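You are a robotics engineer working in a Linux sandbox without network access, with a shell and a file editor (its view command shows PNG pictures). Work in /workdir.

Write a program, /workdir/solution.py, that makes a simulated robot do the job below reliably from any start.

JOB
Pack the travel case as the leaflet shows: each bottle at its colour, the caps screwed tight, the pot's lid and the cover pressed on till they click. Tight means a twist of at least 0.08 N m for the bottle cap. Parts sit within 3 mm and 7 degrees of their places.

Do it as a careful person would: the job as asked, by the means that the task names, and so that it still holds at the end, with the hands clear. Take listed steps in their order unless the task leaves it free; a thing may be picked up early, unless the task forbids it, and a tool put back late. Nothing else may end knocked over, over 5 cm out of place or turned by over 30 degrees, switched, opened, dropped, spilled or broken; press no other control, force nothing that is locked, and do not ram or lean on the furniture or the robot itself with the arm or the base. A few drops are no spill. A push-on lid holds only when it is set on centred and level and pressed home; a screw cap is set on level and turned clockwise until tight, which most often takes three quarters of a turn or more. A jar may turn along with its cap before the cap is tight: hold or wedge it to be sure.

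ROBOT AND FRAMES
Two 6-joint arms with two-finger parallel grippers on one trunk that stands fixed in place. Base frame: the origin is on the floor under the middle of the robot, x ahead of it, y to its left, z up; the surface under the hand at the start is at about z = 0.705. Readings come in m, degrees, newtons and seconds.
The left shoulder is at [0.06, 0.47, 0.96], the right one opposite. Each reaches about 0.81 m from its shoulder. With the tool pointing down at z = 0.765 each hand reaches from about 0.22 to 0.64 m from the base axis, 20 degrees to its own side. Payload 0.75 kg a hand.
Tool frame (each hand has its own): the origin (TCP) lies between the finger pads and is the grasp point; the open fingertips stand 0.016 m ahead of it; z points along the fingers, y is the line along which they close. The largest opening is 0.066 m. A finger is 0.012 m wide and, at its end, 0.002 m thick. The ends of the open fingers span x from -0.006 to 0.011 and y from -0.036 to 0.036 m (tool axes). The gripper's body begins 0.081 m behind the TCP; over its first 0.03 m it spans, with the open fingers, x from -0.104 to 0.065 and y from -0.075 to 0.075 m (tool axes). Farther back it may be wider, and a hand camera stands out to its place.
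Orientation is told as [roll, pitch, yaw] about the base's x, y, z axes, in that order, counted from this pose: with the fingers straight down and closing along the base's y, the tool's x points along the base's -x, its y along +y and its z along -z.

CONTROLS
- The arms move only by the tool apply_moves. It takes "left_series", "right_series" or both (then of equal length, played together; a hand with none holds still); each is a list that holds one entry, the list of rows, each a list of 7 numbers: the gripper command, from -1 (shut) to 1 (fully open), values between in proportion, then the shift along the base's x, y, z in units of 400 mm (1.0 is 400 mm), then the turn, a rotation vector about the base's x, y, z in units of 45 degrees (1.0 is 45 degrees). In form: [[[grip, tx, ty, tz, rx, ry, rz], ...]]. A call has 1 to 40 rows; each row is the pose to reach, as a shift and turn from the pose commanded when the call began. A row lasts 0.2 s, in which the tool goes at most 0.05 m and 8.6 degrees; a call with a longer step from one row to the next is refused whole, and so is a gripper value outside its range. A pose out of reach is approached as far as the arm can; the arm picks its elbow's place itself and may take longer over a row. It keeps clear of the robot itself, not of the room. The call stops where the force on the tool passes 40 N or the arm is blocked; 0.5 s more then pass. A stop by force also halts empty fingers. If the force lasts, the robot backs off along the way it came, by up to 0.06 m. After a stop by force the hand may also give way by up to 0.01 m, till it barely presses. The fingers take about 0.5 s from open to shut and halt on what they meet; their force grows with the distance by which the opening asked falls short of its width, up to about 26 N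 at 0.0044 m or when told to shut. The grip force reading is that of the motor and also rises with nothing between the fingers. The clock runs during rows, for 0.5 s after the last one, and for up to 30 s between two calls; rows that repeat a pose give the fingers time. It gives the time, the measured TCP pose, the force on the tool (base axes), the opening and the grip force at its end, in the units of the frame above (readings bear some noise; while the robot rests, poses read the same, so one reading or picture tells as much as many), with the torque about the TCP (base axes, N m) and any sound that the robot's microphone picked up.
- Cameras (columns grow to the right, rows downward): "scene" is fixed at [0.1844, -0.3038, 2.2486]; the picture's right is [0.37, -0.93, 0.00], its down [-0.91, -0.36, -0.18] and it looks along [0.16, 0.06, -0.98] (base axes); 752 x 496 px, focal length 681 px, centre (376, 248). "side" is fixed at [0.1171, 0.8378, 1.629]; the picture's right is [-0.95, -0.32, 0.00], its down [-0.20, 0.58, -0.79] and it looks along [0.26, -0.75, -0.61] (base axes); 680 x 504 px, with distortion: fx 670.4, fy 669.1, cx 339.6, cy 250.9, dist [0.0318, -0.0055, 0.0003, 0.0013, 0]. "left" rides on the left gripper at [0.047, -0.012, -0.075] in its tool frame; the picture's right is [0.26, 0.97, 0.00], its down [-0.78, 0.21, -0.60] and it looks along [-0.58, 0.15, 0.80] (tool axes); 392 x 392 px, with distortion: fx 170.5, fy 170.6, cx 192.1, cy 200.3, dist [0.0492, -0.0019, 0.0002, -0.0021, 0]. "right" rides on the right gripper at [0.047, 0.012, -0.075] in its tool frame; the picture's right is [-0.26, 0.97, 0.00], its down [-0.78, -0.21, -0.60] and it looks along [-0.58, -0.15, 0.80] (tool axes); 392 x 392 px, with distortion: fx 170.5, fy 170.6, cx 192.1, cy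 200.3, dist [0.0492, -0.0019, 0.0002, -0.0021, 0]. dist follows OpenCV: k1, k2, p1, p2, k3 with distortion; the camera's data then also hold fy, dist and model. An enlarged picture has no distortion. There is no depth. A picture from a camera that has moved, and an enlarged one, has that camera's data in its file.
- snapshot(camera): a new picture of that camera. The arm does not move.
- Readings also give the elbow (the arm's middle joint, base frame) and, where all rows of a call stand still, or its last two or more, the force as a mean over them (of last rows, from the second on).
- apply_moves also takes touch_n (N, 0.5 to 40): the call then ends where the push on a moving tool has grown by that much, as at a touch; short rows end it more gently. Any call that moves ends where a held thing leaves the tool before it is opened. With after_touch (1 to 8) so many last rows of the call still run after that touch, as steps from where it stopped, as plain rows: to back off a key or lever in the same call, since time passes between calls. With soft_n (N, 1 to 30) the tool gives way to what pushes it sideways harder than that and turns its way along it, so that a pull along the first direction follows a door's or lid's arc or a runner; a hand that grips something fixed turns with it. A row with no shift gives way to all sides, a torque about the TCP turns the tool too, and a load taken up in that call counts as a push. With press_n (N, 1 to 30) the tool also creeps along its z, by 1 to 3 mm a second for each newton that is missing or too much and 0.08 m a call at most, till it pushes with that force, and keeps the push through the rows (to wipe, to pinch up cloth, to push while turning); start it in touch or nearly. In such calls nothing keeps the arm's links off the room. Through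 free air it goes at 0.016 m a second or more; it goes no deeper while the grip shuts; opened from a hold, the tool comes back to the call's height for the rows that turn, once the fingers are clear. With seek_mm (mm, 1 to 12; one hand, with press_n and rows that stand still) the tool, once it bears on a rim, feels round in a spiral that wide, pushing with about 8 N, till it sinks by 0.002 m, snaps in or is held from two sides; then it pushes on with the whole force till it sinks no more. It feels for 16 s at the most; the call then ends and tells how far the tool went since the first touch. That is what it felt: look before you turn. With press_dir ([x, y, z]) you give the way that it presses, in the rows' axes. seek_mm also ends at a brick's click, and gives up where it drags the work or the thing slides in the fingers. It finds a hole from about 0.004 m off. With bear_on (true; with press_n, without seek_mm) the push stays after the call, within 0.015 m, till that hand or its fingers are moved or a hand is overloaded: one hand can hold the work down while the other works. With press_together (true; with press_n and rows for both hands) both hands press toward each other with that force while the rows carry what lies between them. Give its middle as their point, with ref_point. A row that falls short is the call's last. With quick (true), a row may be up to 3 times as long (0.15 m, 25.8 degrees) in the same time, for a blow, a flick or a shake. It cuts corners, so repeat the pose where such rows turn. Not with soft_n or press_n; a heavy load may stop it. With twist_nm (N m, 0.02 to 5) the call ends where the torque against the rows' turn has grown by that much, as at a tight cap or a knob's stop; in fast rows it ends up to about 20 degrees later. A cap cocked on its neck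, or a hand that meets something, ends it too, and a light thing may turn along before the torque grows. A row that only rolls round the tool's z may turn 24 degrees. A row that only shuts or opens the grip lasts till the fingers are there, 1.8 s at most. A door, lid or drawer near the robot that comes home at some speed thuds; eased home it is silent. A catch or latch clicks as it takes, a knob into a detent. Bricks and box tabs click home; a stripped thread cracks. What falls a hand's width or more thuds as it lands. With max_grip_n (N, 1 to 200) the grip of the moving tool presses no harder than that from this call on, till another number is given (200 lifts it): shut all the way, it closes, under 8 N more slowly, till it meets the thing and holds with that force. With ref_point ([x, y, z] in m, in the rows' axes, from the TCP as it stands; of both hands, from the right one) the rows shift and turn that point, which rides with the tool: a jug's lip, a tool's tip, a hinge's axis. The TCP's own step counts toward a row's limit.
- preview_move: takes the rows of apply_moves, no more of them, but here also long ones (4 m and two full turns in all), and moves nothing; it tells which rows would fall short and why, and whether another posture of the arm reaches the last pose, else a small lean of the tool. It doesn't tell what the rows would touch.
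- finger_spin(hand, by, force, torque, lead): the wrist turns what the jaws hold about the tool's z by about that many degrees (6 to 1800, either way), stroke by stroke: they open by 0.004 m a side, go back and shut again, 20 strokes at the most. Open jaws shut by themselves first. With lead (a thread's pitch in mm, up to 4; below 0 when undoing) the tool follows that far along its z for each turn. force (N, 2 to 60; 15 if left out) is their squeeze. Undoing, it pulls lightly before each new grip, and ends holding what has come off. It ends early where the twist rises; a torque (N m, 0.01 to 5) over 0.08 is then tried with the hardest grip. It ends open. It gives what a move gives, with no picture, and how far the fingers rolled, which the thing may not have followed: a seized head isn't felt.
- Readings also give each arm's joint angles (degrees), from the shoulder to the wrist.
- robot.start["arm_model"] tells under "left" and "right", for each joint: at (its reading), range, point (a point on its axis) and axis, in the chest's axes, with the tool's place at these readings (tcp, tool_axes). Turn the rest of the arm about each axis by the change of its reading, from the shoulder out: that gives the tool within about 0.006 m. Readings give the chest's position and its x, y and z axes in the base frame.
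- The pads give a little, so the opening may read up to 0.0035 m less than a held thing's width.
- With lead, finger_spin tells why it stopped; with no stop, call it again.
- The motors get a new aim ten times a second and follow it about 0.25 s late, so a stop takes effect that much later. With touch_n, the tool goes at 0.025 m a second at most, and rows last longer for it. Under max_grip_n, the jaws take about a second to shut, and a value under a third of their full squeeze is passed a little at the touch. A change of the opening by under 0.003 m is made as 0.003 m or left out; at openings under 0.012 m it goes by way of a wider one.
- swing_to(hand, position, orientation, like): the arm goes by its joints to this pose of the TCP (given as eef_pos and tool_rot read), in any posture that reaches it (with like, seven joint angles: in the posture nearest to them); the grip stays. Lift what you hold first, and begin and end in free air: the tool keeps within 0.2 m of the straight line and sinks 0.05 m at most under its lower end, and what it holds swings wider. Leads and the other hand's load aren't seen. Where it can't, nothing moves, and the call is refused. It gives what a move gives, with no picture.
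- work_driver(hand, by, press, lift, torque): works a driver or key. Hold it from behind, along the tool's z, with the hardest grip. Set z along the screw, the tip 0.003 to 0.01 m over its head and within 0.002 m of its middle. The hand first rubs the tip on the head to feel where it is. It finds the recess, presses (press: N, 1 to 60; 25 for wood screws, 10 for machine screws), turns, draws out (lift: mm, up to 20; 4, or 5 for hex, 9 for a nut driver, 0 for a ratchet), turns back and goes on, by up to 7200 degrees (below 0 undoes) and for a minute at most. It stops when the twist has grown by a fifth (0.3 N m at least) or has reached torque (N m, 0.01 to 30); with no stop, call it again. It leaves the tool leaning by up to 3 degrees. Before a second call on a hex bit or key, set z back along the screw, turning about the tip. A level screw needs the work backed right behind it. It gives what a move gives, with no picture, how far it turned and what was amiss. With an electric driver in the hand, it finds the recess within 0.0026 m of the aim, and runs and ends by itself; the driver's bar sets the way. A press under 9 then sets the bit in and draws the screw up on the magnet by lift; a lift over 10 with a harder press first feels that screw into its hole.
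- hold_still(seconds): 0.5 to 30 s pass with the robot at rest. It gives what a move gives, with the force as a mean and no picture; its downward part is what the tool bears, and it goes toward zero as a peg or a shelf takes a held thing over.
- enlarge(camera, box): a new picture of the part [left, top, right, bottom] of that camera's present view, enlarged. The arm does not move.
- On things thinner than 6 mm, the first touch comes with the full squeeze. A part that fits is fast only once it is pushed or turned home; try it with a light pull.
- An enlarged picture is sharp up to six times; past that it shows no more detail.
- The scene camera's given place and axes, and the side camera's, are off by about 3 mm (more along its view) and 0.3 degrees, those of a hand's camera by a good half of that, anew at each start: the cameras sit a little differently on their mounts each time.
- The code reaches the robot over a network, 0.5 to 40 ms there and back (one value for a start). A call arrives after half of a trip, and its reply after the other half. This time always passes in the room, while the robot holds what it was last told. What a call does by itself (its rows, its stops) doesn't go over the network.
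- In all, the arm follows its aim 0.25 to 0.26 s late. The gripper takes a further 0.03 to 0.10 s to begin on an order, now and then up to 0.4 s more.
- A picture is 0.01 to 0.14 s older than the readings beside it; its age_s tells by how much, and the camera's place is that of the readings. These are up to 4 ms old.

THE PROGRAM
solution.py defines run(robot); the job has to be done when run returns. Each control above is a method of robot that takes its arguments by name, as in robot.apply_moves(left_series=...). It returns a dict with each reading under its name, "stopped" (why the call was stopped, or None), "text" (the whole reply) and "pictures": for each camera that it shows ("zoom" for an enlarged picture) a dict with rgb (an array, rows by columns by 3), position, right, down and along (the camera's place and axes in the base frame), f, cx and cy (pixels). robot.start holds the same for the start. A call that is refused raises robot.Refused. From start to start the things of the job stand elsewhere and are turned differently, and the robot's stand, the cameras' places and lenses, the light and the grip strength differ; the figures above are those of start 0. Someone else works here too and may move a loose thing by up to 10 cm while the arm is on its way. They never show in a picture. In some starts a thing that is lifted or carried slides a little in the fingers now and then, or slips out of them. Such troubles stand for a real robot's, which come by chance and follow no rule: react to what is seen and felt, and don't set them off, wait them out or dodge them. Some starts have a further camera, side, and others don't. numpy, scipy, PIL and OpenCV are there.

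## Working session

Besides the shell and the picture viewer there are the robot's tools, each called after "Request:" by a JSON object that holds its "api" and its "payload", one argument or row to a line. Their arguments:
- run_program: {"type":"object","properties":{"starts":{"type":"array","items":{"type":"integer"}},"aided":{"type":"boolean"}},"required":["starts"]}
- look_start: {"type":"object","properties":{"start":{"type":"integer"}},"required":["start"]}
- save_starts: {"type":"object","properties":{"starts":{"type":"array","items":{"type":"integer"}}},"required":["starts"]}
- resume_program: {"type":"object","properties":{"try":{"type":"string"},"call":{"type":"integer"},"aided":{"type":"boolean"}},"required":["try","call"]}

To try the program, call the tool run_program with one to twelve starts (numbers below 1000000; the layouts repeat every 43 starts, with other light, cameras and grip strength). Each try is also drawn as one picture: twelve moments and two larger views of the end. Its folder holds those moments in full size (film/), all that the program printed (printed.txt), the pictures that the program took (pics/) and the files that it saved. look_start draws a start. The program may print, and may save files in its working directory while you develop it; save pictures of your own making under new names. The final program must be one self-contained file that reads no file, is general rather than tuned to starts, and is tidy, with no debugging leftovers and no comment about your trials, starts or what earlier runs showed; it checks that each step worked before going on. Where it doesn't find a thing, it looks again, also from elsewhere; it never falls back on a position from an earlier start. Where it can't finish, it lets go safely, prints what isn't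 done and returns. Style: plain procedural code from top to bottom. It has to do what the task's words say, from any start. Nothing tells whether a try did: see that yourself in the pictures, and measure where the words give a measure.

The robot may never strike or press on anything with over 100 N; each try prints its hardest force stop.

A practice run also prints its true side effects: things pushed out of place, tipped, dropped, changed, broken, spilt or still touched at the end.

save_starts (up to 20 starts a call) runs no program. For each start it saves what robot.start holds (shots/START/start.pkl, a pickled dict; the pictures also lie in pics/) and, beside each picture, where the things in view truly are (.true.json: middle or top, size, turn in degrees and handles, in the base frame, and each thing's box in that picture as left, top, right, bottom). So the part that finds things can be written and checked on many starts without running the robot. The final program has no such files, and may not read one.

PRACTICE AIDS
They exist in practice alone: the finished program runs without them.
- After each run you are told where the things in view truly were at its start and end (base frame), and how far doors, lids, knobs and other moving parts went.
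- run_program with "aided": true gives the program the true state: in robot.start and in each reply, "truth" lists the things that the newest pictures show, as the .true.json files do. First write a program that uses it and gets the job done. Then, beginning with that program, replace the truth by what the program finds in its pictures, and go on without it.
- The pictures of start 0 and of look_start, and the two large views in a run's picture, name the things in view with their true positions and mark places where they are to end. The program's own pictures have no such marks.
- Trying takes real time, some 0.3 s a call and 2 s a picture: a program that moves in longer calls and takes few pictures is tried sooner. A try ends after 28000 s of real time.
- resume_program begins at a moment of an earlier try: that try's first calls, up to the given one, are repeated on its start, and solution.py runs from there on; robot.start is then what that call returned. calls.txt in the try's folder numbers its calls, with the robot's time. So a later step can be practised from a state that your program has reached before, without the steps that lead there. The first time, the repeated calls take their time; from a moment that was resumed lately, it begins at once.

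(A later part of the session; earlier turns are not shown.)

Request:
{"api": "run_program", "payload": {
  "starts": [5],
  "aided": true
}}

```text
start 5: the program crashed; ended at 11 s after 5 calls; force stops 0; side effects: none; picture: runs/014_start5/film.png
truly, at the start (base frame, m): travel case middle [0.409, 0.054, 0.726], turned -92.0 degrees; pink travel bottle middle [0.472, 0.282, 0.75], turned -65.0 degrees; yellow travel bottle middle [0.509, 0.203, 0.75], turned 26.0 degrees; green travel bottle middle [0.364, 0.224, 0.75], turned 73.0 degrees; travel cream pot middle [0.268, 0.024, 0.729], turned -130.0 degrees; guest soap middle [0.346, -0.175, 0.739], turned -120.0 degrees; bottle cap middle [0.273, 0.078, 0.72], turned 1.0 degrees; bottle cap middle [0.298, 0.202, 0.72], turned 61.0 degrees; bottle cap middle [0.273, 0.26, 0.72], turned 27.0 degrees; pot lid middle [0.267, -0.145, 0.717], turned 42.0 degrees; clear case cover middle [0.517, -0.085, 0.759], turned -92.0 degrees; travel kit board middle [0.404, 0.055, 0.708], turned -92.0 degrees; travel case leaflet middle [0.392, -0.458, 0.838], turned -110.0 degrees
truly, at the end (base frame, m): travel case middle [0.409, 0.054, 0.726], turned -92.0 degrees; pink travel bottle middle [0.472, 0.282, 0.75], turned -65.0 degrees; yellow travel bottle middle [0.509, 0.203, 0.75], turned 26.0 degrees; green travel bottle middle [0.364, 0.224, 0.75], turned 73.0 degrees; travel cream pot middle [0.268, 0.024, 0.729], turned -130.0 degrees; guest soap middle [0.346, -0.175, 0.739], turned -120.0 degrees; bottle cap middle [0.273, 0.078, 0.72], turned 1.0 degrees; bottle cap middle [0.298, 0.202, 0.72], turned 61.0 degrees; bottle cap middle [0.273, 0.26, 0.72], turned 27.0 degrees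; pot lid middle [0.267, -0.145, 0.717], turned 42.0 degrees; clear case cover middle [0.517, -0.085, 0.759], turned -92.0 degrees; travel case leaflet middle [0.392, -0.458, 0.838], turned -110.0 degrees
Traceback (most recent call last):
  File "solution.py", line 801, in run
    aided_map(robot)
    ~~~~~~~~~^^^^^^^
  File "solution.py", line 768, in aided_map
    T=[t for t in world.things.values() if t.kind not in('cover','leaflet')]; b=world.things['board'].p
                                                                                ~~~~~~~~~~~~^^^^^^^^^
KeyError: 'board'
```

```bash
cd /workdir && d=$(ls -d runs/* | tail -1); cat $d/log.txt; ls $d
```

```text
calls.txt
film
film.png
log.txt
pics
printed.txt
solution.py
```

```bash
cd /workdir; ls; ls src; wc -l src/*; cat build.sh
```

```text
__pycache__
an1.py
an10.py
an11.py
an12.py
an2.py
an3.py
an4.py
an5.py
an6.py
an7.py
an8.py
an9.py
build.sh
col.py
core.py
dev.py
dv.py
kin0.py
mont.py
pics
runs
shots
solution.py
src
start0
tab.py
tmp
vis0.py
a_arm.py
b_shapes.py
c_vision.py
d_calib.py
e_route.py
w_main.py
x_dev.py
x_exp1.py
x_exp2.py
x_exp3.py
x_exp4.py
  199 src/a_arm.py
  105 src/b_shapes.py
  230 src/c_vision.py
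   65 src/d_calib.py
  128 src/e_route.py
   12 src/w_main.py
   58 src/x_dev.py
   27 src/x_exp1.py
   17 src/x_exp2.py
   19 src/x_exp3.py
   26 src/x_exp4.py
  886 total
#!/bin/bash
# usage: build.sh [extra parts]  -> solution.py
cd /workdir; cat $(ls src/[a-w]_*.py) $(for f in "$@"; do echo src/$f.py; done) > solution.py; python3 -m py_compile solution.py
cat $(ls src/[a-w]_*.py) > core.py
```

```bash
cd /workdir; cat src/a_arm.py src/b_shapes.py
```

```text
"""Packs the travel case: bottles, caps, pot, lid, soap and cover, in the leaflet's order."""
from types import SimpleNamespace as Record

import cv2
import numpy as np
from scipy.spatial import ConvexHull
from scipy.spatial.transform import Rotation

# ---------------------------------------------------------------- arm model

UP = np.array([0.0, 0.0, 1.0])
DOWN = np.diag([-1.0, 1.0, -1.0])
FLANGE = np.array([[0, 0, 1.0], [0, 1, 0], [-1, 0, 0]])
UPPER, UPPER_BEND = np.hypot(0.05955, 0.3), np.arctan2(0.05955, 0.3)
FORE, HAND = 0.3, 0.1997
LOW = np.radians([-170, -100, 24, -170, 12, -170])
HIGH = np.radians([170, 68, 170, 170, 122, 170])
SLACK = np.radians([0.11, 1.1, 0.33, 0.03, 0.1, 0.14])    # how far friction lets a joint trail
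STIFFNESS = np.array([45.0, 100, 210, 45, 45, 11])          # N m per radian
FULL_OPEN = 0.066

world = Record(robot=None, reading=None, arms={}, things={})


class Trouble(Exception):
    """A step did not work out."""


def turn(vector):
    return Rotation.from_rotvec(vector).as_matrix()


def about(axis, angle):
    c, s = np.cos(angle), np.sin(angle)
    i, j = (axis + 1) % 3, (axis + 2) % 3
    R = np.eye(3)
    R[i, i], R[i, j], R[j, i], R[j, j] = c, -s, s, c
    return R


def turn_between(R0, R1):
    return Rotation.from_matrix(R1 @ R0.T).as_rotvec()


def norm(vector):
    return np.linalg.norm(vector, axis=-1)


def chain(arm, q):
    """Tool position, tool axes, Jacobian and joint places of the ideal arm."""
    A = about(2, q[0])
    B = A @ about(1, q[1] + q[2] - np.pi / 2)
    C = B @ about(0, q[3])
    D = C @ about(1, q[4])
    R = D @ about(0, q[5]) @ FLANGE
    elbow = arm.shoulder + A @ about(1, q[1] + UPPER_BEND)[:, 2] * UPPER
    wrist = elbow + FORE * B[:, 0]
    p = wrist + HAND * R[:, 2]
    axes = np.array([UP, A[:, 1], A[:, 1], B[:, 0], C[:, 1], D[:, 0]])
    places = np.array([arm.shoulder, arm.shoulder, elbow, wrist, wrist, wrist])
    return p, R, np.hstack([np.cross(axes, p - places), axes]).T, places


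def tool(arm, q=None):
    """The true pose of the tool at these joint readings (default: the present ones)."""
    p, R = chain(arm, (arm.q if q is None else q) + arm.error[:6])[:2]
    return p + arm.error[6:9], R


def joints(arm, p, R):
    """The joint readings that give this true tool pose, or None where it is out of reach."""
    x, y, z = p - arm.error[6:9] - HAND * R[:, 2] - arm.shoulder
    cosine = (x * x + y * y + z * z - UPPER ** 2 - FORE ** 2) / (2 * UPPER * FORE)
    if abs(cosine) > 1:
        return None
    bend = np.arccos(cosine)
    lean = np.arctan2(np.hypot(x, y), z) - np.arctan2(FORE * np.sin(bend), UPPER + FORE * cosine)
    waist = np.arctan2(y, x)
    M = (about(2, waist) @ about(1, lean + bend - np.pi / 2)).T @ R @ FLANGE.T
    q = np.array([waist, lean - UPPER_BEND, bend + UPPER_BEND, np.arctan2(M[1, 0], -M[2, 0]),
                  np.arccos(np.clip(M[0, 0], -1, 1)), np.arctan2(M[0, 1], M[0, 2])]) - arm.error[:6]
    return q if (q > LOW).all() and (q < HIGH).all() else None


def line(arm, start, end, gap=0.01):
    """Joint readings along the straight way between two tool poses, or None."""
    spin = turn_between(start[1], end[1])
    count = int(max(norm(end[0] - start[0]) / gap, norm(spin) / 0.1)) + 1
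    way = [joints(arm, start[0] + (end[0] - start[0]) * s, turn(spin * s) @ start[1])
           for s in np.arange(count + 1) / count]
    if any(q is None for q in way) or abs(np.diff(way, axis=0)).max() > 0.6:
        return None
    return way[1:]


# ---------------------------------------------------------------- moving

def take_reading(reading):
    """Keeps a reply; the coarse joint angles are sharpened with the finer tool position."""
    world.reading = reading
    for arm in world.arms.values():
        q = np.radians(np.delete(reading[arm.name + "_joint angles"], 2)) * arm.signs
        p, _, J, _ = chain(arm, q)
        J = J[:3]
        arm.q = q + J.T @ np.linalg.solve(J @ J.T + 0.004 * np.eye(3), reading[arm.name + "_eef_pos"] - p)
        arm.width = reading[arm.name + "_width"]
    return reading


def command_for(arm, q):
    """The joint command under which the arm rests at q: it makes up for sag, friction and push."""
    sag = np.radians([0, -0.8, 0.2, 0, -0.4, 0] + np.sin(q[1] + UPPER_BEND) * np.array([0, -0.85, -0.95, 0, 0.6, 0]))
    return q + sag + SLACK * arm.slack + arm.trim + arm.push


def play(arm, commands, pace=0.04, rest=0, **options):
    """Sends joint commands as rows. False if the robot stopped them."""
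    poses = [chain(arm, arm.command)[:2]]
    for q0, q1 in zip([arm.command] + commands, commands):
        p, R = chain(arm, q1)[:2]
        spin = max(norm(turn_between(poses[-1][1], R)), abs(q1 - q0).max())
        count = int(1.15 * max(norm(p - poses[-1][0]) / pace, spin / 0.15)) + 1
        poses += [chain(arm, q0 + (q1 - q0) * (i + 1) / count)[:2] for i in range(count)]
    poses += poses[-1:] * rest
    arm.command = commands[-1]
    grip = 2 * arm.opening / FULL_OPEN - 1
    for first in range(0, len(poses) - 1, 40):
        p0, R0 = poses[first]
        rows = [[grip, *((p - p0) / 0.4), *(np.degrees(turn_between(R0, R)) / 45)]
                for p, R in poses[first + 1:first + 41]]
        series = {arm.name + "_series": [np.array(rows).tolist()]}
        if take_reading(world.robot.apply_moves(**series, **options))["stopped"]:
            lose_track(arm)
            return False
    return True


def lose_track(arm):
    """After the robot has changed the command by itself, takes it to be where the arm rests."""
    arm.slack, arm.trim, arm.push = np.zeros((3, 6))
    arm.goal, arm.command, arm.tracked = arm.q, command_for(arm, arm.q), False


def regain_track(arm):
    """In free air, sets the command to a known pose close by."""
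    if not arm.tracked:
        p, R = chain(arm, arm.command)[:2]
        take_reading(world.robot.swing_to(
            hand=arm.name, position=p.tolist(), like=list(world.reading[arm.name + "_joint angles"]),
            orientation=Rotation.from_matrix(R @ DOWN).as_euler("xyz", degrees=True).tolist()))
        arm.trim, arm.tracked = np.zeros(6), True


def follow(arm, way, **options):
    """Leads the joints through a list of readings, taking up each joint's slack as it turns round."""
    commands = []
    for q in way:
        before = arm.slack
        arm.slack = np.where(abs(q - arm.goal) > 5e-4, np.sign(q - arm.goal), before)
        if not commands and arm.slack[1] != before[1]:
            commands.append(command_for(arm, arm.goal))
        arm.goal = q
        commands.append(command_for(arm, q))
    return play(arm, commands, **options)


def miss(arm):
    """By how much the tool misses its goal: shift and turn."""
    (p, R), (p1, R1) = tool(arm), tool(arm, arm.goal)
    return np.r_[p1 - p, turn_between(R, R1)]


def settle(arm, across=0.0006, height=0.0015, tilt=0.012, ahead=0.0):
    """Corrects the arm, by the wrist where that will do, till the point `ahead` of the TCP is at its goal."""
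    for _ in range(10):
        error, (_, R, J, _) = miss(arm), chain(arm, arm.q)
        error[:3] += np.cross(error[3:], ahead * R[:, 2])
        J[:3] += np.cross(J[3:].T, ahead * R[:, 2]).T
        if norm(error[:2]) < across and abs(error[2]) < height and norm(error[3:]) < tilt:
            return True
        weight = 1 / np.array([across, across, height, tilt, tilt, tilt])
        J, error = J * weight[:, None], error * weight
        step = np.linalg.solve(J.T @ J + np.diag([150.0, 300, 100, 50, 50, 50]) ** 2, J.T @ error)
        wanted = abs(step) > np.radians([0.05, 0.08, 0.12, 0.1, 0.1, 0.2])
        arm.slack = np.where(wanted, np.sign(step), arm.slack)
        arm.trim = arm.trim + 0.85 * step
        play(arm, [command_for(arm, arm.goal)])
    return False


def set_opening(arm, opening, **options):
    arm.opening = float(np.clip(opening, 0, FULL_OPEN))
    play(arm, [arm.command], rest=3, **options)


def set_push(arm, force, seconds=1.0):
    """Loads the soft joints so that a tool in touch pushes with this force and keeps its tilt."""
    arm.push = chain(arm, arm.q)[2][:3].T @ force / STIFFNESS
    return play(arm, list(np.linspace(arm.command, command_for(arm, arm.goal), int(seconds / 0.2) + 1)[1:]))

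# ---------------------------------------------------------------- shapes
# A thing is a pose (origin: middle of its foot) and a few convex pieces.

TABLE_Z, BOARD_Z, CASE_TOP = 0.705, 0.711, 0.030


def ring(radius, z, count=32):
    angle = np.arange(count) * 2 * np.pi / count
    return np.c_[radius * np.cos(angle), radius * np.sin(angle), np.full(count, z)]


def plate(x0, x1, y0, y1, z):
    return np.array([[x0, y0, z], [x1, y0, z], [x1, y1, z], [x0, y1, z]])


def piece(*sections):
    corners = np.vstack(sections)
    hull = ConvexHull(corners)
    return Record(corners=corners, faces=corners[hull.simplices], planes=np.unique(hull.equations.round(7), axis=0))


def skin(pieces, gap):
    """Points about `gap` apart on the surface of the pieces."""
    points = []
    for face in np.vstack([part.faces for part in pieces]):
        n = int(norm(face - np.roll(face, 1, 0)).max() / gap * 1.5) + 1
        points += [np.array([i, j, n - i - j]) @ face / n for i in range(n + 1) for j in range(n + 1 - i)]
    corners = np.vstack([part.corners for part in pieces])
    points = np.vstack([corners, points])
    keep = np.unique((points / gap).round(), axis=0, return_index=True)[1]
    return points[np.union1d(keep, np.arange(len(corners)))]


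def block(half_x, half_y, z0, z1):
    return piece(*(plate(-half_x, half_x, -half_y, half_y, z) for z in (z0, z1)))


def drum(*profile):
    return piece(*(ring(radius, z) for radius, z in profile))


SHAPES = {
    "board": [block(0.26, 0.16, -0.006, 0)],
    "case": [block(0.104, 0.028, 0, 0.020), block(0.1002, 0.0243, 0.020, CASE_TOP)],
    "bottle": [drum((0.016, 0), (0.016, 0.060), (0.011, 0.066)), drum((0.008, 0.066), (0.008, 0.078))],
    "cap": [drum((0.0125, 0), (0.0125, 0.018))],
    "pot": [drum((0.019, 0), (0.019, 0.028)), drum((0.0155, 0.028), (0.0155, 0.0355))],
    "lid": [drum((0.019, 0), (0.019, 0.013))],
    "soap": [block(0.011, 0.018, 0, 0.056)],
    "cover": [block(0.104, 0.028, 0, 0.084), block(0.025, 0.007, 0.084, 0.096)],
    "leaflet": [piece(plate(-0.21, 0.21, -0.0965, 0.0965, 0), plate(-0.21, 0.21, 0.085, 0.0965, 0.265))],
    "deck": [block(0.17, 0.62, -0.07, 0)],
}
PLACES = {"pink": -0.079, "yellow": -0.041, "green": -0.003, "orange": 0.039, "purple": 0.080}

# The finger on the +y side with its inner face at y = 0: blade and mount.
FINGER = [piece(plate(-0.0018, 0.008, 0, 0.0019, 0.016), plate(-0.023, 0.0206, 0.0057, 0.0277, -0.045)),
          piece(plate(-0.023, 0.021, 0.005, 0.028, -0.043), plate(-0.026, 0.03, 0.002, 0.04, -0.056),
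                plate(-0.026, 0.03, 0.002, 0.04, -0.081))]
# The gripper's rail, the bracket on either side of it and the wrist.
PALM = [piece(*(plate(-0.03, 0.035, -0.075, 0.075, z) for z in (-0.081, -0.108))),
        piece(*(plate(0.03, 0.066, -0.035, 0.035, z) for z in (-0.072, -0.112))),
        piece(plate(-0.062, -0.06, -0.024, 0.024, -0.112), plate(-0.106, -0.102, -0.024, 0.024, -0.094),
              plate(-0.12, -0.03, -0.027, 0.027, -0.14)),
        block(0.032, 0.036, -0.23, -0.108)]
FINGER_SKIN, PALM_SKIN = np.vstack([skin(FINGER[:1], 0.006), skin(FINGER[1:], 0.015)]), skin(PALM, 0.018)
SKINS = {kind: skin(SHAPES[kind], 0.012) for kind in SHAPES if kind not in ("board", "leaflet", "deck")}


def new_thing(kind, colour, p, R):
    return Record(kind=kind, colour=colour, p=np.array(p, float), R=R, pieces=SHAPES[kind])


def moved(thing, p, R):
    return Record(**{**vars(thing), "p": p, "R": R})


def fingers(p, R, width):
    """The two fingers of a tool at this pose, as things."""
    return [Record(kind="finger", colour="dark", p=p + side * R[:, 1] * width / 2, R=R * [1, side, 1], pieces=FINGER)
            for side in (1, -1)]


def placed(thing, points):
    return points @ thing.R.T + thing.p


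def distance(thing, points):
    """How far the points lie outside the thing (below zero: inside)."""
    local = (points - thing.p) @ thing.R
    return np.min([(local @ part.planes[:, :3].T + part.planes[:, 3]).max(-1) for part in thing.pieces], axis=0)


def hides(thing, eye, points, margin):
    """Which points the thing, grown by the margin, hides from the eye."""
    start, rays = (eye - thing.p) @ thing.R, (points - eye) @ thing.R
    hidden = np.zeros(len(points), bool)
    for part in thing.pieces:
        rate = rays @ part.planes[:, :3].T
        crossing = (margin - part.planes[:, 3] - part.planes[:, :3] @ start) / (rate + 1e-12)
        enter = np.where(rate < 0, crossing, 0).max(1)
        hidden |= (enter < np.where(rate >= 0, crossing, 9).min(1)) & (enter < 1)
    return hidden
```

```bash
cd /workdir; cat src/c_vision.py src/d_calib.py
```

```text
# ---------------------------------------------------------------- seeing

# Hue angle, its tolerance and the least saturation, in the plane of log(R/G) and log(B/G).
HUES = {"blue": (125, 30, 0.30), "pink": (20, 26, 0.25), "purple": (66, 23, 0.22),
        "yellow": (-82, 17, 0.55), "orange": (-50, 18, 0.5), "green": (-148, 31, 0.35)}


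def view_from(picture, arm=None):
    """A picture without distortion and its camera; a hand's camera is put where the calibration has it."""
    image, f = picture["rgb"].astype(np.float32), picture["f"]
    centre = np.array([picture["cx"], picture["cy"]]) - 0.5
    if "dist" in picture:
        lens = np.array([[f, 0, centre[0]], [0, picture["fy"], centre[1]], [0, 0, 1]])
        f *= 1 + max(0, picture["dist"][0]) * (norm(centre) / f) ** 2 * 0.8
        plain = np.array([[f, 0, centre[0]], [0, f, centre[1]], [0, 0, 1]])
        maps = cv2.initUndistortRectifyMap(lens, np.array(picture["dist"]), None, plain, image.shape[1::-1], cv2.CV_32FC1)
        image = np.clip(cv2.remap(image, *maps, cv2.INTER_CUBIC, borderMode=cv2.BORDER_REPLICATE), 0, 255)
    axes = Rotation.from_matrix(np.array([picture[k] for k in ("right", "down", "along")]).T).as_matrix()
    view = Record(image=image, f=f, centre=centre, p=np.array(picture["position"], float), R=axes, arm=arm, fingers=[])
    if arm:
        p, R = chain(arm, arm.q)[:2]
        view.q, view.width, view.mount = arm.q, arm.width, ((view.p - p) @ R, R.T @ view.R)
        mount_camera(view)
    return view


def mount_camera(view):
    p, R = tool(view.arm, view.q)
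    view.p, view.R = p + R @ (view.mount[0] + view.arm.error[9:]), R @ view.mount[1]
    view.fingers = fingers(p, R, view.width)


def project(view, points):
    local = (points - view.p) @ view.R
    return view.centre + view.f * local[..., :2] / np.maximum(local[..., 2:], 1e-3)


def sample(image, pixels):
    flat = pixels.astype(np.float32).reshape(-1, pixels.shape[-2], 2)
    found = cv2.remap(image, flat[..., 0], flat[..., 1], cv2.INTER_LINEAR)
    return found.reshape(pixels.shape[:-1] + image.shape[2:])


def in_sight(view, points, blockers, margin=0.002):
    pixels, size = project(view, points), np.array(view.image.shape[1::-1])
    seen = ((points - view.p) @ view.R[:, 2] > 0.02) & (pixels > 3).all(1) & (pixels < size - 4).all(1)
    for thing in blockers:
        if seen.any():
            seen[seen] = ~hides(thing, view.p, points[seen], margin)
    return seen


def ramp(value, low, high):
    return np.clip((value - low) / (high - low), 0, 1)


def likeness(rgb, colour):
    """How well pixels fit a colour, from 0 to 1."""
    logs = np.log(rgb + 4)
    red, blue = logs[..., 0] - logs[..., 1], logs[..., 2] - logs[..., 1]
    strength = np.hypot(red, blue)
    if colour not in HUES:
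        return ramp(strength, 0.42, 0.3)
    hue, tolerance, least = HUES[colour]
    off = (np.degrees(np.arctan2(blue, red)) - hue + 180) % 360 - 180
    return np.exp(-(off / tolerance) ** 4) * ramp(strength, 0.65 * least, 1.25 * least)


def edge_likeness(inner, outer, colour):
    """How well the colours on both sides of an edge fit the outline of a thing."""
    if colour in HUES:
        return np.clip(likeness(inner, colour) - 0.8 * likeness(outer, colour), 0, 1)
    brighter = np.log((inner.sum(-1) + 12) / (outer.sum(-1) + 12))
    if colour == "white":
        return likeness(inner, colour) * np.maximum(ramp(brighter, 0.02, 0.4), 1 - likeness(outer, colour))
    if colour == "dark":
        return likeness(inner, colour) * ramp(-brighter, 0.02, 0.4)
    return np.ones(brighter.shape)


def contour(view, corners):
    """Points along the outline of the corners' hull, and the outward normals in the picture."""
    pixels = project(view, corners)
    order = cv2.convexHull(pixels.astype(np.float32), returnPoints=False)[:, 0]
    order = np.r_[order, order[0]]
    steps = np.diff(pixels[order], axis=0)
    run = np.r_[0, np.cumsum(norm(steps))]
    along = np.linspace(0, run[-1], int(np.clip(run[-1] / 4, 24, 240)), endpoint=False)
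    i = np.searchsorted(run, along, "right") - 1
    share = ((along - run[i]) / norm(steps)[i])[:, None]
    return corners[order[i]] * (1 - share) + corners[order[i + 1]] * share, steps[i, ::-1] * [1, -1] / norm(steps)[i, None]


def outlines(thing):
    """The hulls whose outlines show in a picture, each with its colour."""
    hulls = [(part.corners, thing.colour) for part in thing.pieces]
    if thing.kind == "case":
        hulls = [(np.vstack([corners for corners, _ in hulls]), "blue")]
        for colour in ("pink", "yellow", "green"):
            for y in (-0.0214, 0.0214):
                x = PLACES[colour]
                hulls.append((plate(x - 0.014, x + 0.014, y - 0.00225, y + 0.00225, CASE_TOP), colour))
    elif thing.kind == "cap":
        hulls.append((ring(0.0125, 0.018), "white"))
    elif thing.kind == "cover":
        hulls[1] = (hulls[1][0], "blue")
    elif thing.kind == "finger":
        hulls = hulls[:1]
    return [(placed(thing, corners), colour) for corners, colour in hulls]


def find_edges(view, points, normals, colour, reach):
    """For each outline point, how many pixels outward the best edge lies (nan where there is none)."""
    steps = np.arange(-reach - 3, reach + 3.01, 0.5)
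    across = project(view, points)[:, None] + steps[:, None] * normals[:, None]
    rgb = sum(sample(view.image, across + k * normals[:, None, ::-1] * [1, -1]) for k in (-1, 0, 1)) / 3
    count = len(steps) - 12
    inner, outer = (sum(rgb[:, k:k + count] for k in ks) / 4 for ks in (range(4), range(9, 13)))
    contrast = norm(rgb[:, 8:-4] - rgb[:, 4:-8]) / (norm(inner + outer) / 2 + 20)
    score = contrast / (contrast + 0.1) * edge_likeness(inner, outer, colour) * np.exp(-0.5 * (steps[6:-6] / reach) ** 2)
    before, here, after = contrast[:, :-2], contrast[:, 1:-1], contrast[:, 2:]
    score = score[:, 1:-1] * ((here >= before) & (here >= after) & (here > 0.04))
    best = np.arange(len(points)), score.argmax(1)
    fine = 0.25 * (before - after)[best] / ((before - 2 * here + after)[best] - 1e-9)
    return np.where(score[best] > 0.08, steps[7:-7][best[1]] + fine, np.nan)


def measure(view, thing, blockers, reach):
    """The visible outline points, their pixel offsets and how these change as a point moves."""
    found = [np.zeros((0, 7))]
    for corners, colour in outlines(thing):
        points, normals = contour(view, corners)
        seen = in_sight(view, points, blockers)
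        if thing.kind == "finger":
            seen &= (points - thing.p) @ thing.R[:, 2] > -0.025
        if seen.any():
            points, normals = points[seen], normals[seen]
            local = (points - view.p) @ view.R
            slope = np.c_[normals, -(normals * local[:, :2]).sum(1) / local[:, 2]] * view.f / local[:, 2:]
            found.append(np.c_[points, slope @ view.R.T, find_edges(view, points, normals, colour, reach)])
    found = np.vstack(found)
    return found[:, :3], found[:, 3:6], found[:, 6]


def shifted(thing, twist, pivot):
    R = turn(twist[3:])
    return moved(thing, pivot + twist[:3] + R @ (thing.p - pivot), R @ thing.R)


def align(views, things, pivot, spread, reaches, others=(), start=(0, 0, 0, 0, 0, 0)):
    """The shift and turn about the pivot that lays the things' outlines on the edges in the views.

    Also gives its information matrix, and how many outline points fit of how many in sight.
    """
    twist, prior = np.array(start, float), np.linalg.inv(spread)
    for reach in reaches:
        trial = [shifted(thing, twist, pivot) for thing in things]
        rows, offsets = [], []
        for view in views:
            for thing in trial:
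                blockers = [t for t in [*trial, *others, *view.fingers]
                            if t is not thing and t.kind not in ("board", "case") and thing.kind != "finger"]
                points, slope, offset = measure(view, thing, blockers, reach)
                rows.append(np.c_[slope, np.cross(points - pivot - twist[:3], slope)])
                offsets.append(offset)
        rows, offsets = np.vstack(rows), np.hstack(offsets)
        in_view, rows, offsets = len(offsets), rows[~np.isnan(offsets)], offsets[~np.isnan(offsets)]
        step = np.zeros(6)
        for scale in np.array([4, 2, 1, 1, 1]) * max(reach / 3, 0.8):
            weight = 1 / (1 + ((offsets - rows @ step) / scale) ** 2) ** 2 / max(1, len(offsets) / 100)
            information = rows.T @ (rows * weight[:, None]) + prior
            step = np.linalg.solve(information, rows.T @ (weight * offsets) - prior @ twist)
        twist = twist + step
    return Record(twist=twist, information=information, fitting=(abs(offsets - rows @ step) < 1.2).sum(), in_view=in_view)


def spread_of(shift, spin, axes=np.eye(3)):
    """A covariance from standard deviations (m, degrees) along the given axes."""
    frame = np.kron(np.eye(2), axes)
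    return frame @ np.diag(np.r_[np.broadcast_to(shift, 3), np.radians(np.broadcast_to(spin, 3))] ** 2) @ frame.T


def snapshot(camera):
    reply = world.robot.snapshot(camera=camera)
    return view_from(reply["pictures"][camera], world.arms.get(camera))


def close_up(camera, points):
    """An enlarged view that holds the points, or None where the camera is not turned to them."""
    picture, arm = world.robot.start["pictures"][camera], world.arms.get(camera)
    view = world.cameras[camera]
    if arm:
        view.q = arm.q
        mount_camera(view)
    rays = (project(view, points) - view.centre) / view.f
    rays *= 1 + picture.get("dist", [0])[0] * np.minimum(norm(rays), 2)[:, None] ** 2
    size = np.array(view.image.shape[1::-1])
    pixels = np.clip(view.centre + picture["f"] * rays, 0, size)
    if np.ptp(pixels, axis=0).min() < 2:
        return None
    span = size * np.clip((np.ptp(pixels, axis=0) / size).max(), 1 / 6, 1)
    corner = np.clip((pixels.min(0) + pixels.max(0) - span) / 2, 0, size - span)
    box = [int(round(value)) for value in (*corner, *(corner + span))]
    reply = world.robot.enlarge(camera=camera, box=box)
    return view_from(reply["pictures"]["zoom"], arm)


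def corners_of(thing, margin=0.0):
    corners = np.vstack([part.corners for part in thing.pieces])
    low, high = corners.min(0) - margin, corners.max(0) + margin
    return placed(thing, np.vstack([plate(low[0], high[0], low[1], high[1], z) for z in (low[2], high[2])]))


def middle(thing):
    return corners_of(thing).mean(0)


def others_than(*things):
    return [t for t in world.things.values() if all(t is not thing for thing in things)]


def refit(view, thing, spread, doubt, others):
    """Fits a thing to a view, searching `doubt` metres round its outline. Gives the thing and the share that fits."""
    pivot = middle(thing)
    reach = int(np.clip(doubt * view.f / norm(pivot - view.p), 3, 40))
    reaches = [r for r in (reach, reach // 2, reach // 4) if r > 4] + [4, 3, 2]
    fit = align([view], [thing], pivot, spread, reaches, others)
    return shifted(thing, fit.twist, pivot), fit.fitting / max(fit.in_view, 30)


# ---------------------------------------------------------------- calibrating the arms
# arm.error holds six joint offsets, the shift of the arm against the map and that of its camera on the hand.

ERROR_SPREAD = np.diag(np.r_[np.radians([1, 1, 1, 2.5, 2.5, 2.5]), 0.01, 0.01, 0.001] ** 2)


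def calibrate_mount(arm, views):
    """Finds where the camera sits on the hand from the outlines of the fingers."""
    shifts = []
    for view in views:
        mount_camera(view)
        p, R = tool(arm, view.q)
        fit = align([view], view.fingers, p, spread_of([0.002, 0.002, 0.003], 0.01, R), (16, 10, 6, 3, 2))
        if fit.fitting > 0.5 * fit.in_view:
            shifts.append(fit.twist[:3] @ R)
    if shifts:
        arm.error[9:] -= np.mean(shifts, axis=0)
    return len(shifts) == len(views)


def rough_turn(view, things, pivot):
    """The turn of the map about the pivot that best matches its colours and the board's rim to the view."""
    angles = np.radians(np.arange(-7.5, 7.6, 1.5))
    turns = np.stack(np.meshgrid(angles, angles, angles), -1).reshape(-1, 3)
    matrices = turn(turns).transpose(0, 2, 1)
    score = np.zeros(len(turns))
    for thing in things:
        points, _ = contour(view, placed(thing, thing.pieces[0].corners))
        if thing.kind == "board":
            corners = placed(thing, plate(-0.26, 0.26, -0.16, 0.16, 0))
            points = np.linspace(corners, np.roll(corners, 1, 0), 20).reshape(-1, 3)
            points = points[in_sight(view, points, view.fingers, 0.008)]
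            light = cv2.GaussianBlur(np.log(view.image.sum(2) + 12), (0, 0), 1.5)
            if len(points):
                inner, outer = (sample(light, project(view, (thing.p + k * (points - thing.p) - pivot) @ matrices + pivot))
                                for k in (0.96, 1.04))
                score += np.clip(2 * (outer - inner), 0, 1).sum(1)
        elif thing.colour in HUES:
            points = (0.7 * points + 0.3 * points.mean(0))[::3]
            points = points[in_sight(view, points, view.fingers, 0.008)]
            chart = cv2.GaussianBlur(likeness(view.image, thing.colour), (0, 0), 2.5)
            if len(points):
                score += sample(chart, project(view, (points - pivot) @ matrices + pivot)).sum(1)
    return turns[score.argmax()]


def calibrate_joints(arm, view, things):
    """Improves the joint offsets by one view of the mapped things (a Kalman step)."""
    mount_camera(view)
    p, _, J, _ = chain(arm, view.q + arm.error[:6])
    p, effect = p + arm.error[6:9], -np.c_[J, np.eye(6, 3)]
    spread = effect @ arm.spread @ effect.T + spread_of(0.0007, 0.25)
    rough = np.zeros(6)
    if np.trace(spread[3:, 3:]) > np.radians(2) ** 2:
        rough[3:] = rough_turn(view, things, view.p)
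        rough[:3] = np.cross(rough[3:], p - view.p)
    fit = align([view], things, p, spread, (8, 5, 3, 2), start=rough)
    if fit.fitting < max(60, 0.4 * fit.in_view):
        return False
    gain = arm.spread @ effect.T @ np.linalg.inv(spread)
    arm.error[:9] += gain @ fit.twist
    arm.spread = arm.spread - gain @ (spread - np.linalg.inv(fit.information)) @ gain.T
    return True
```

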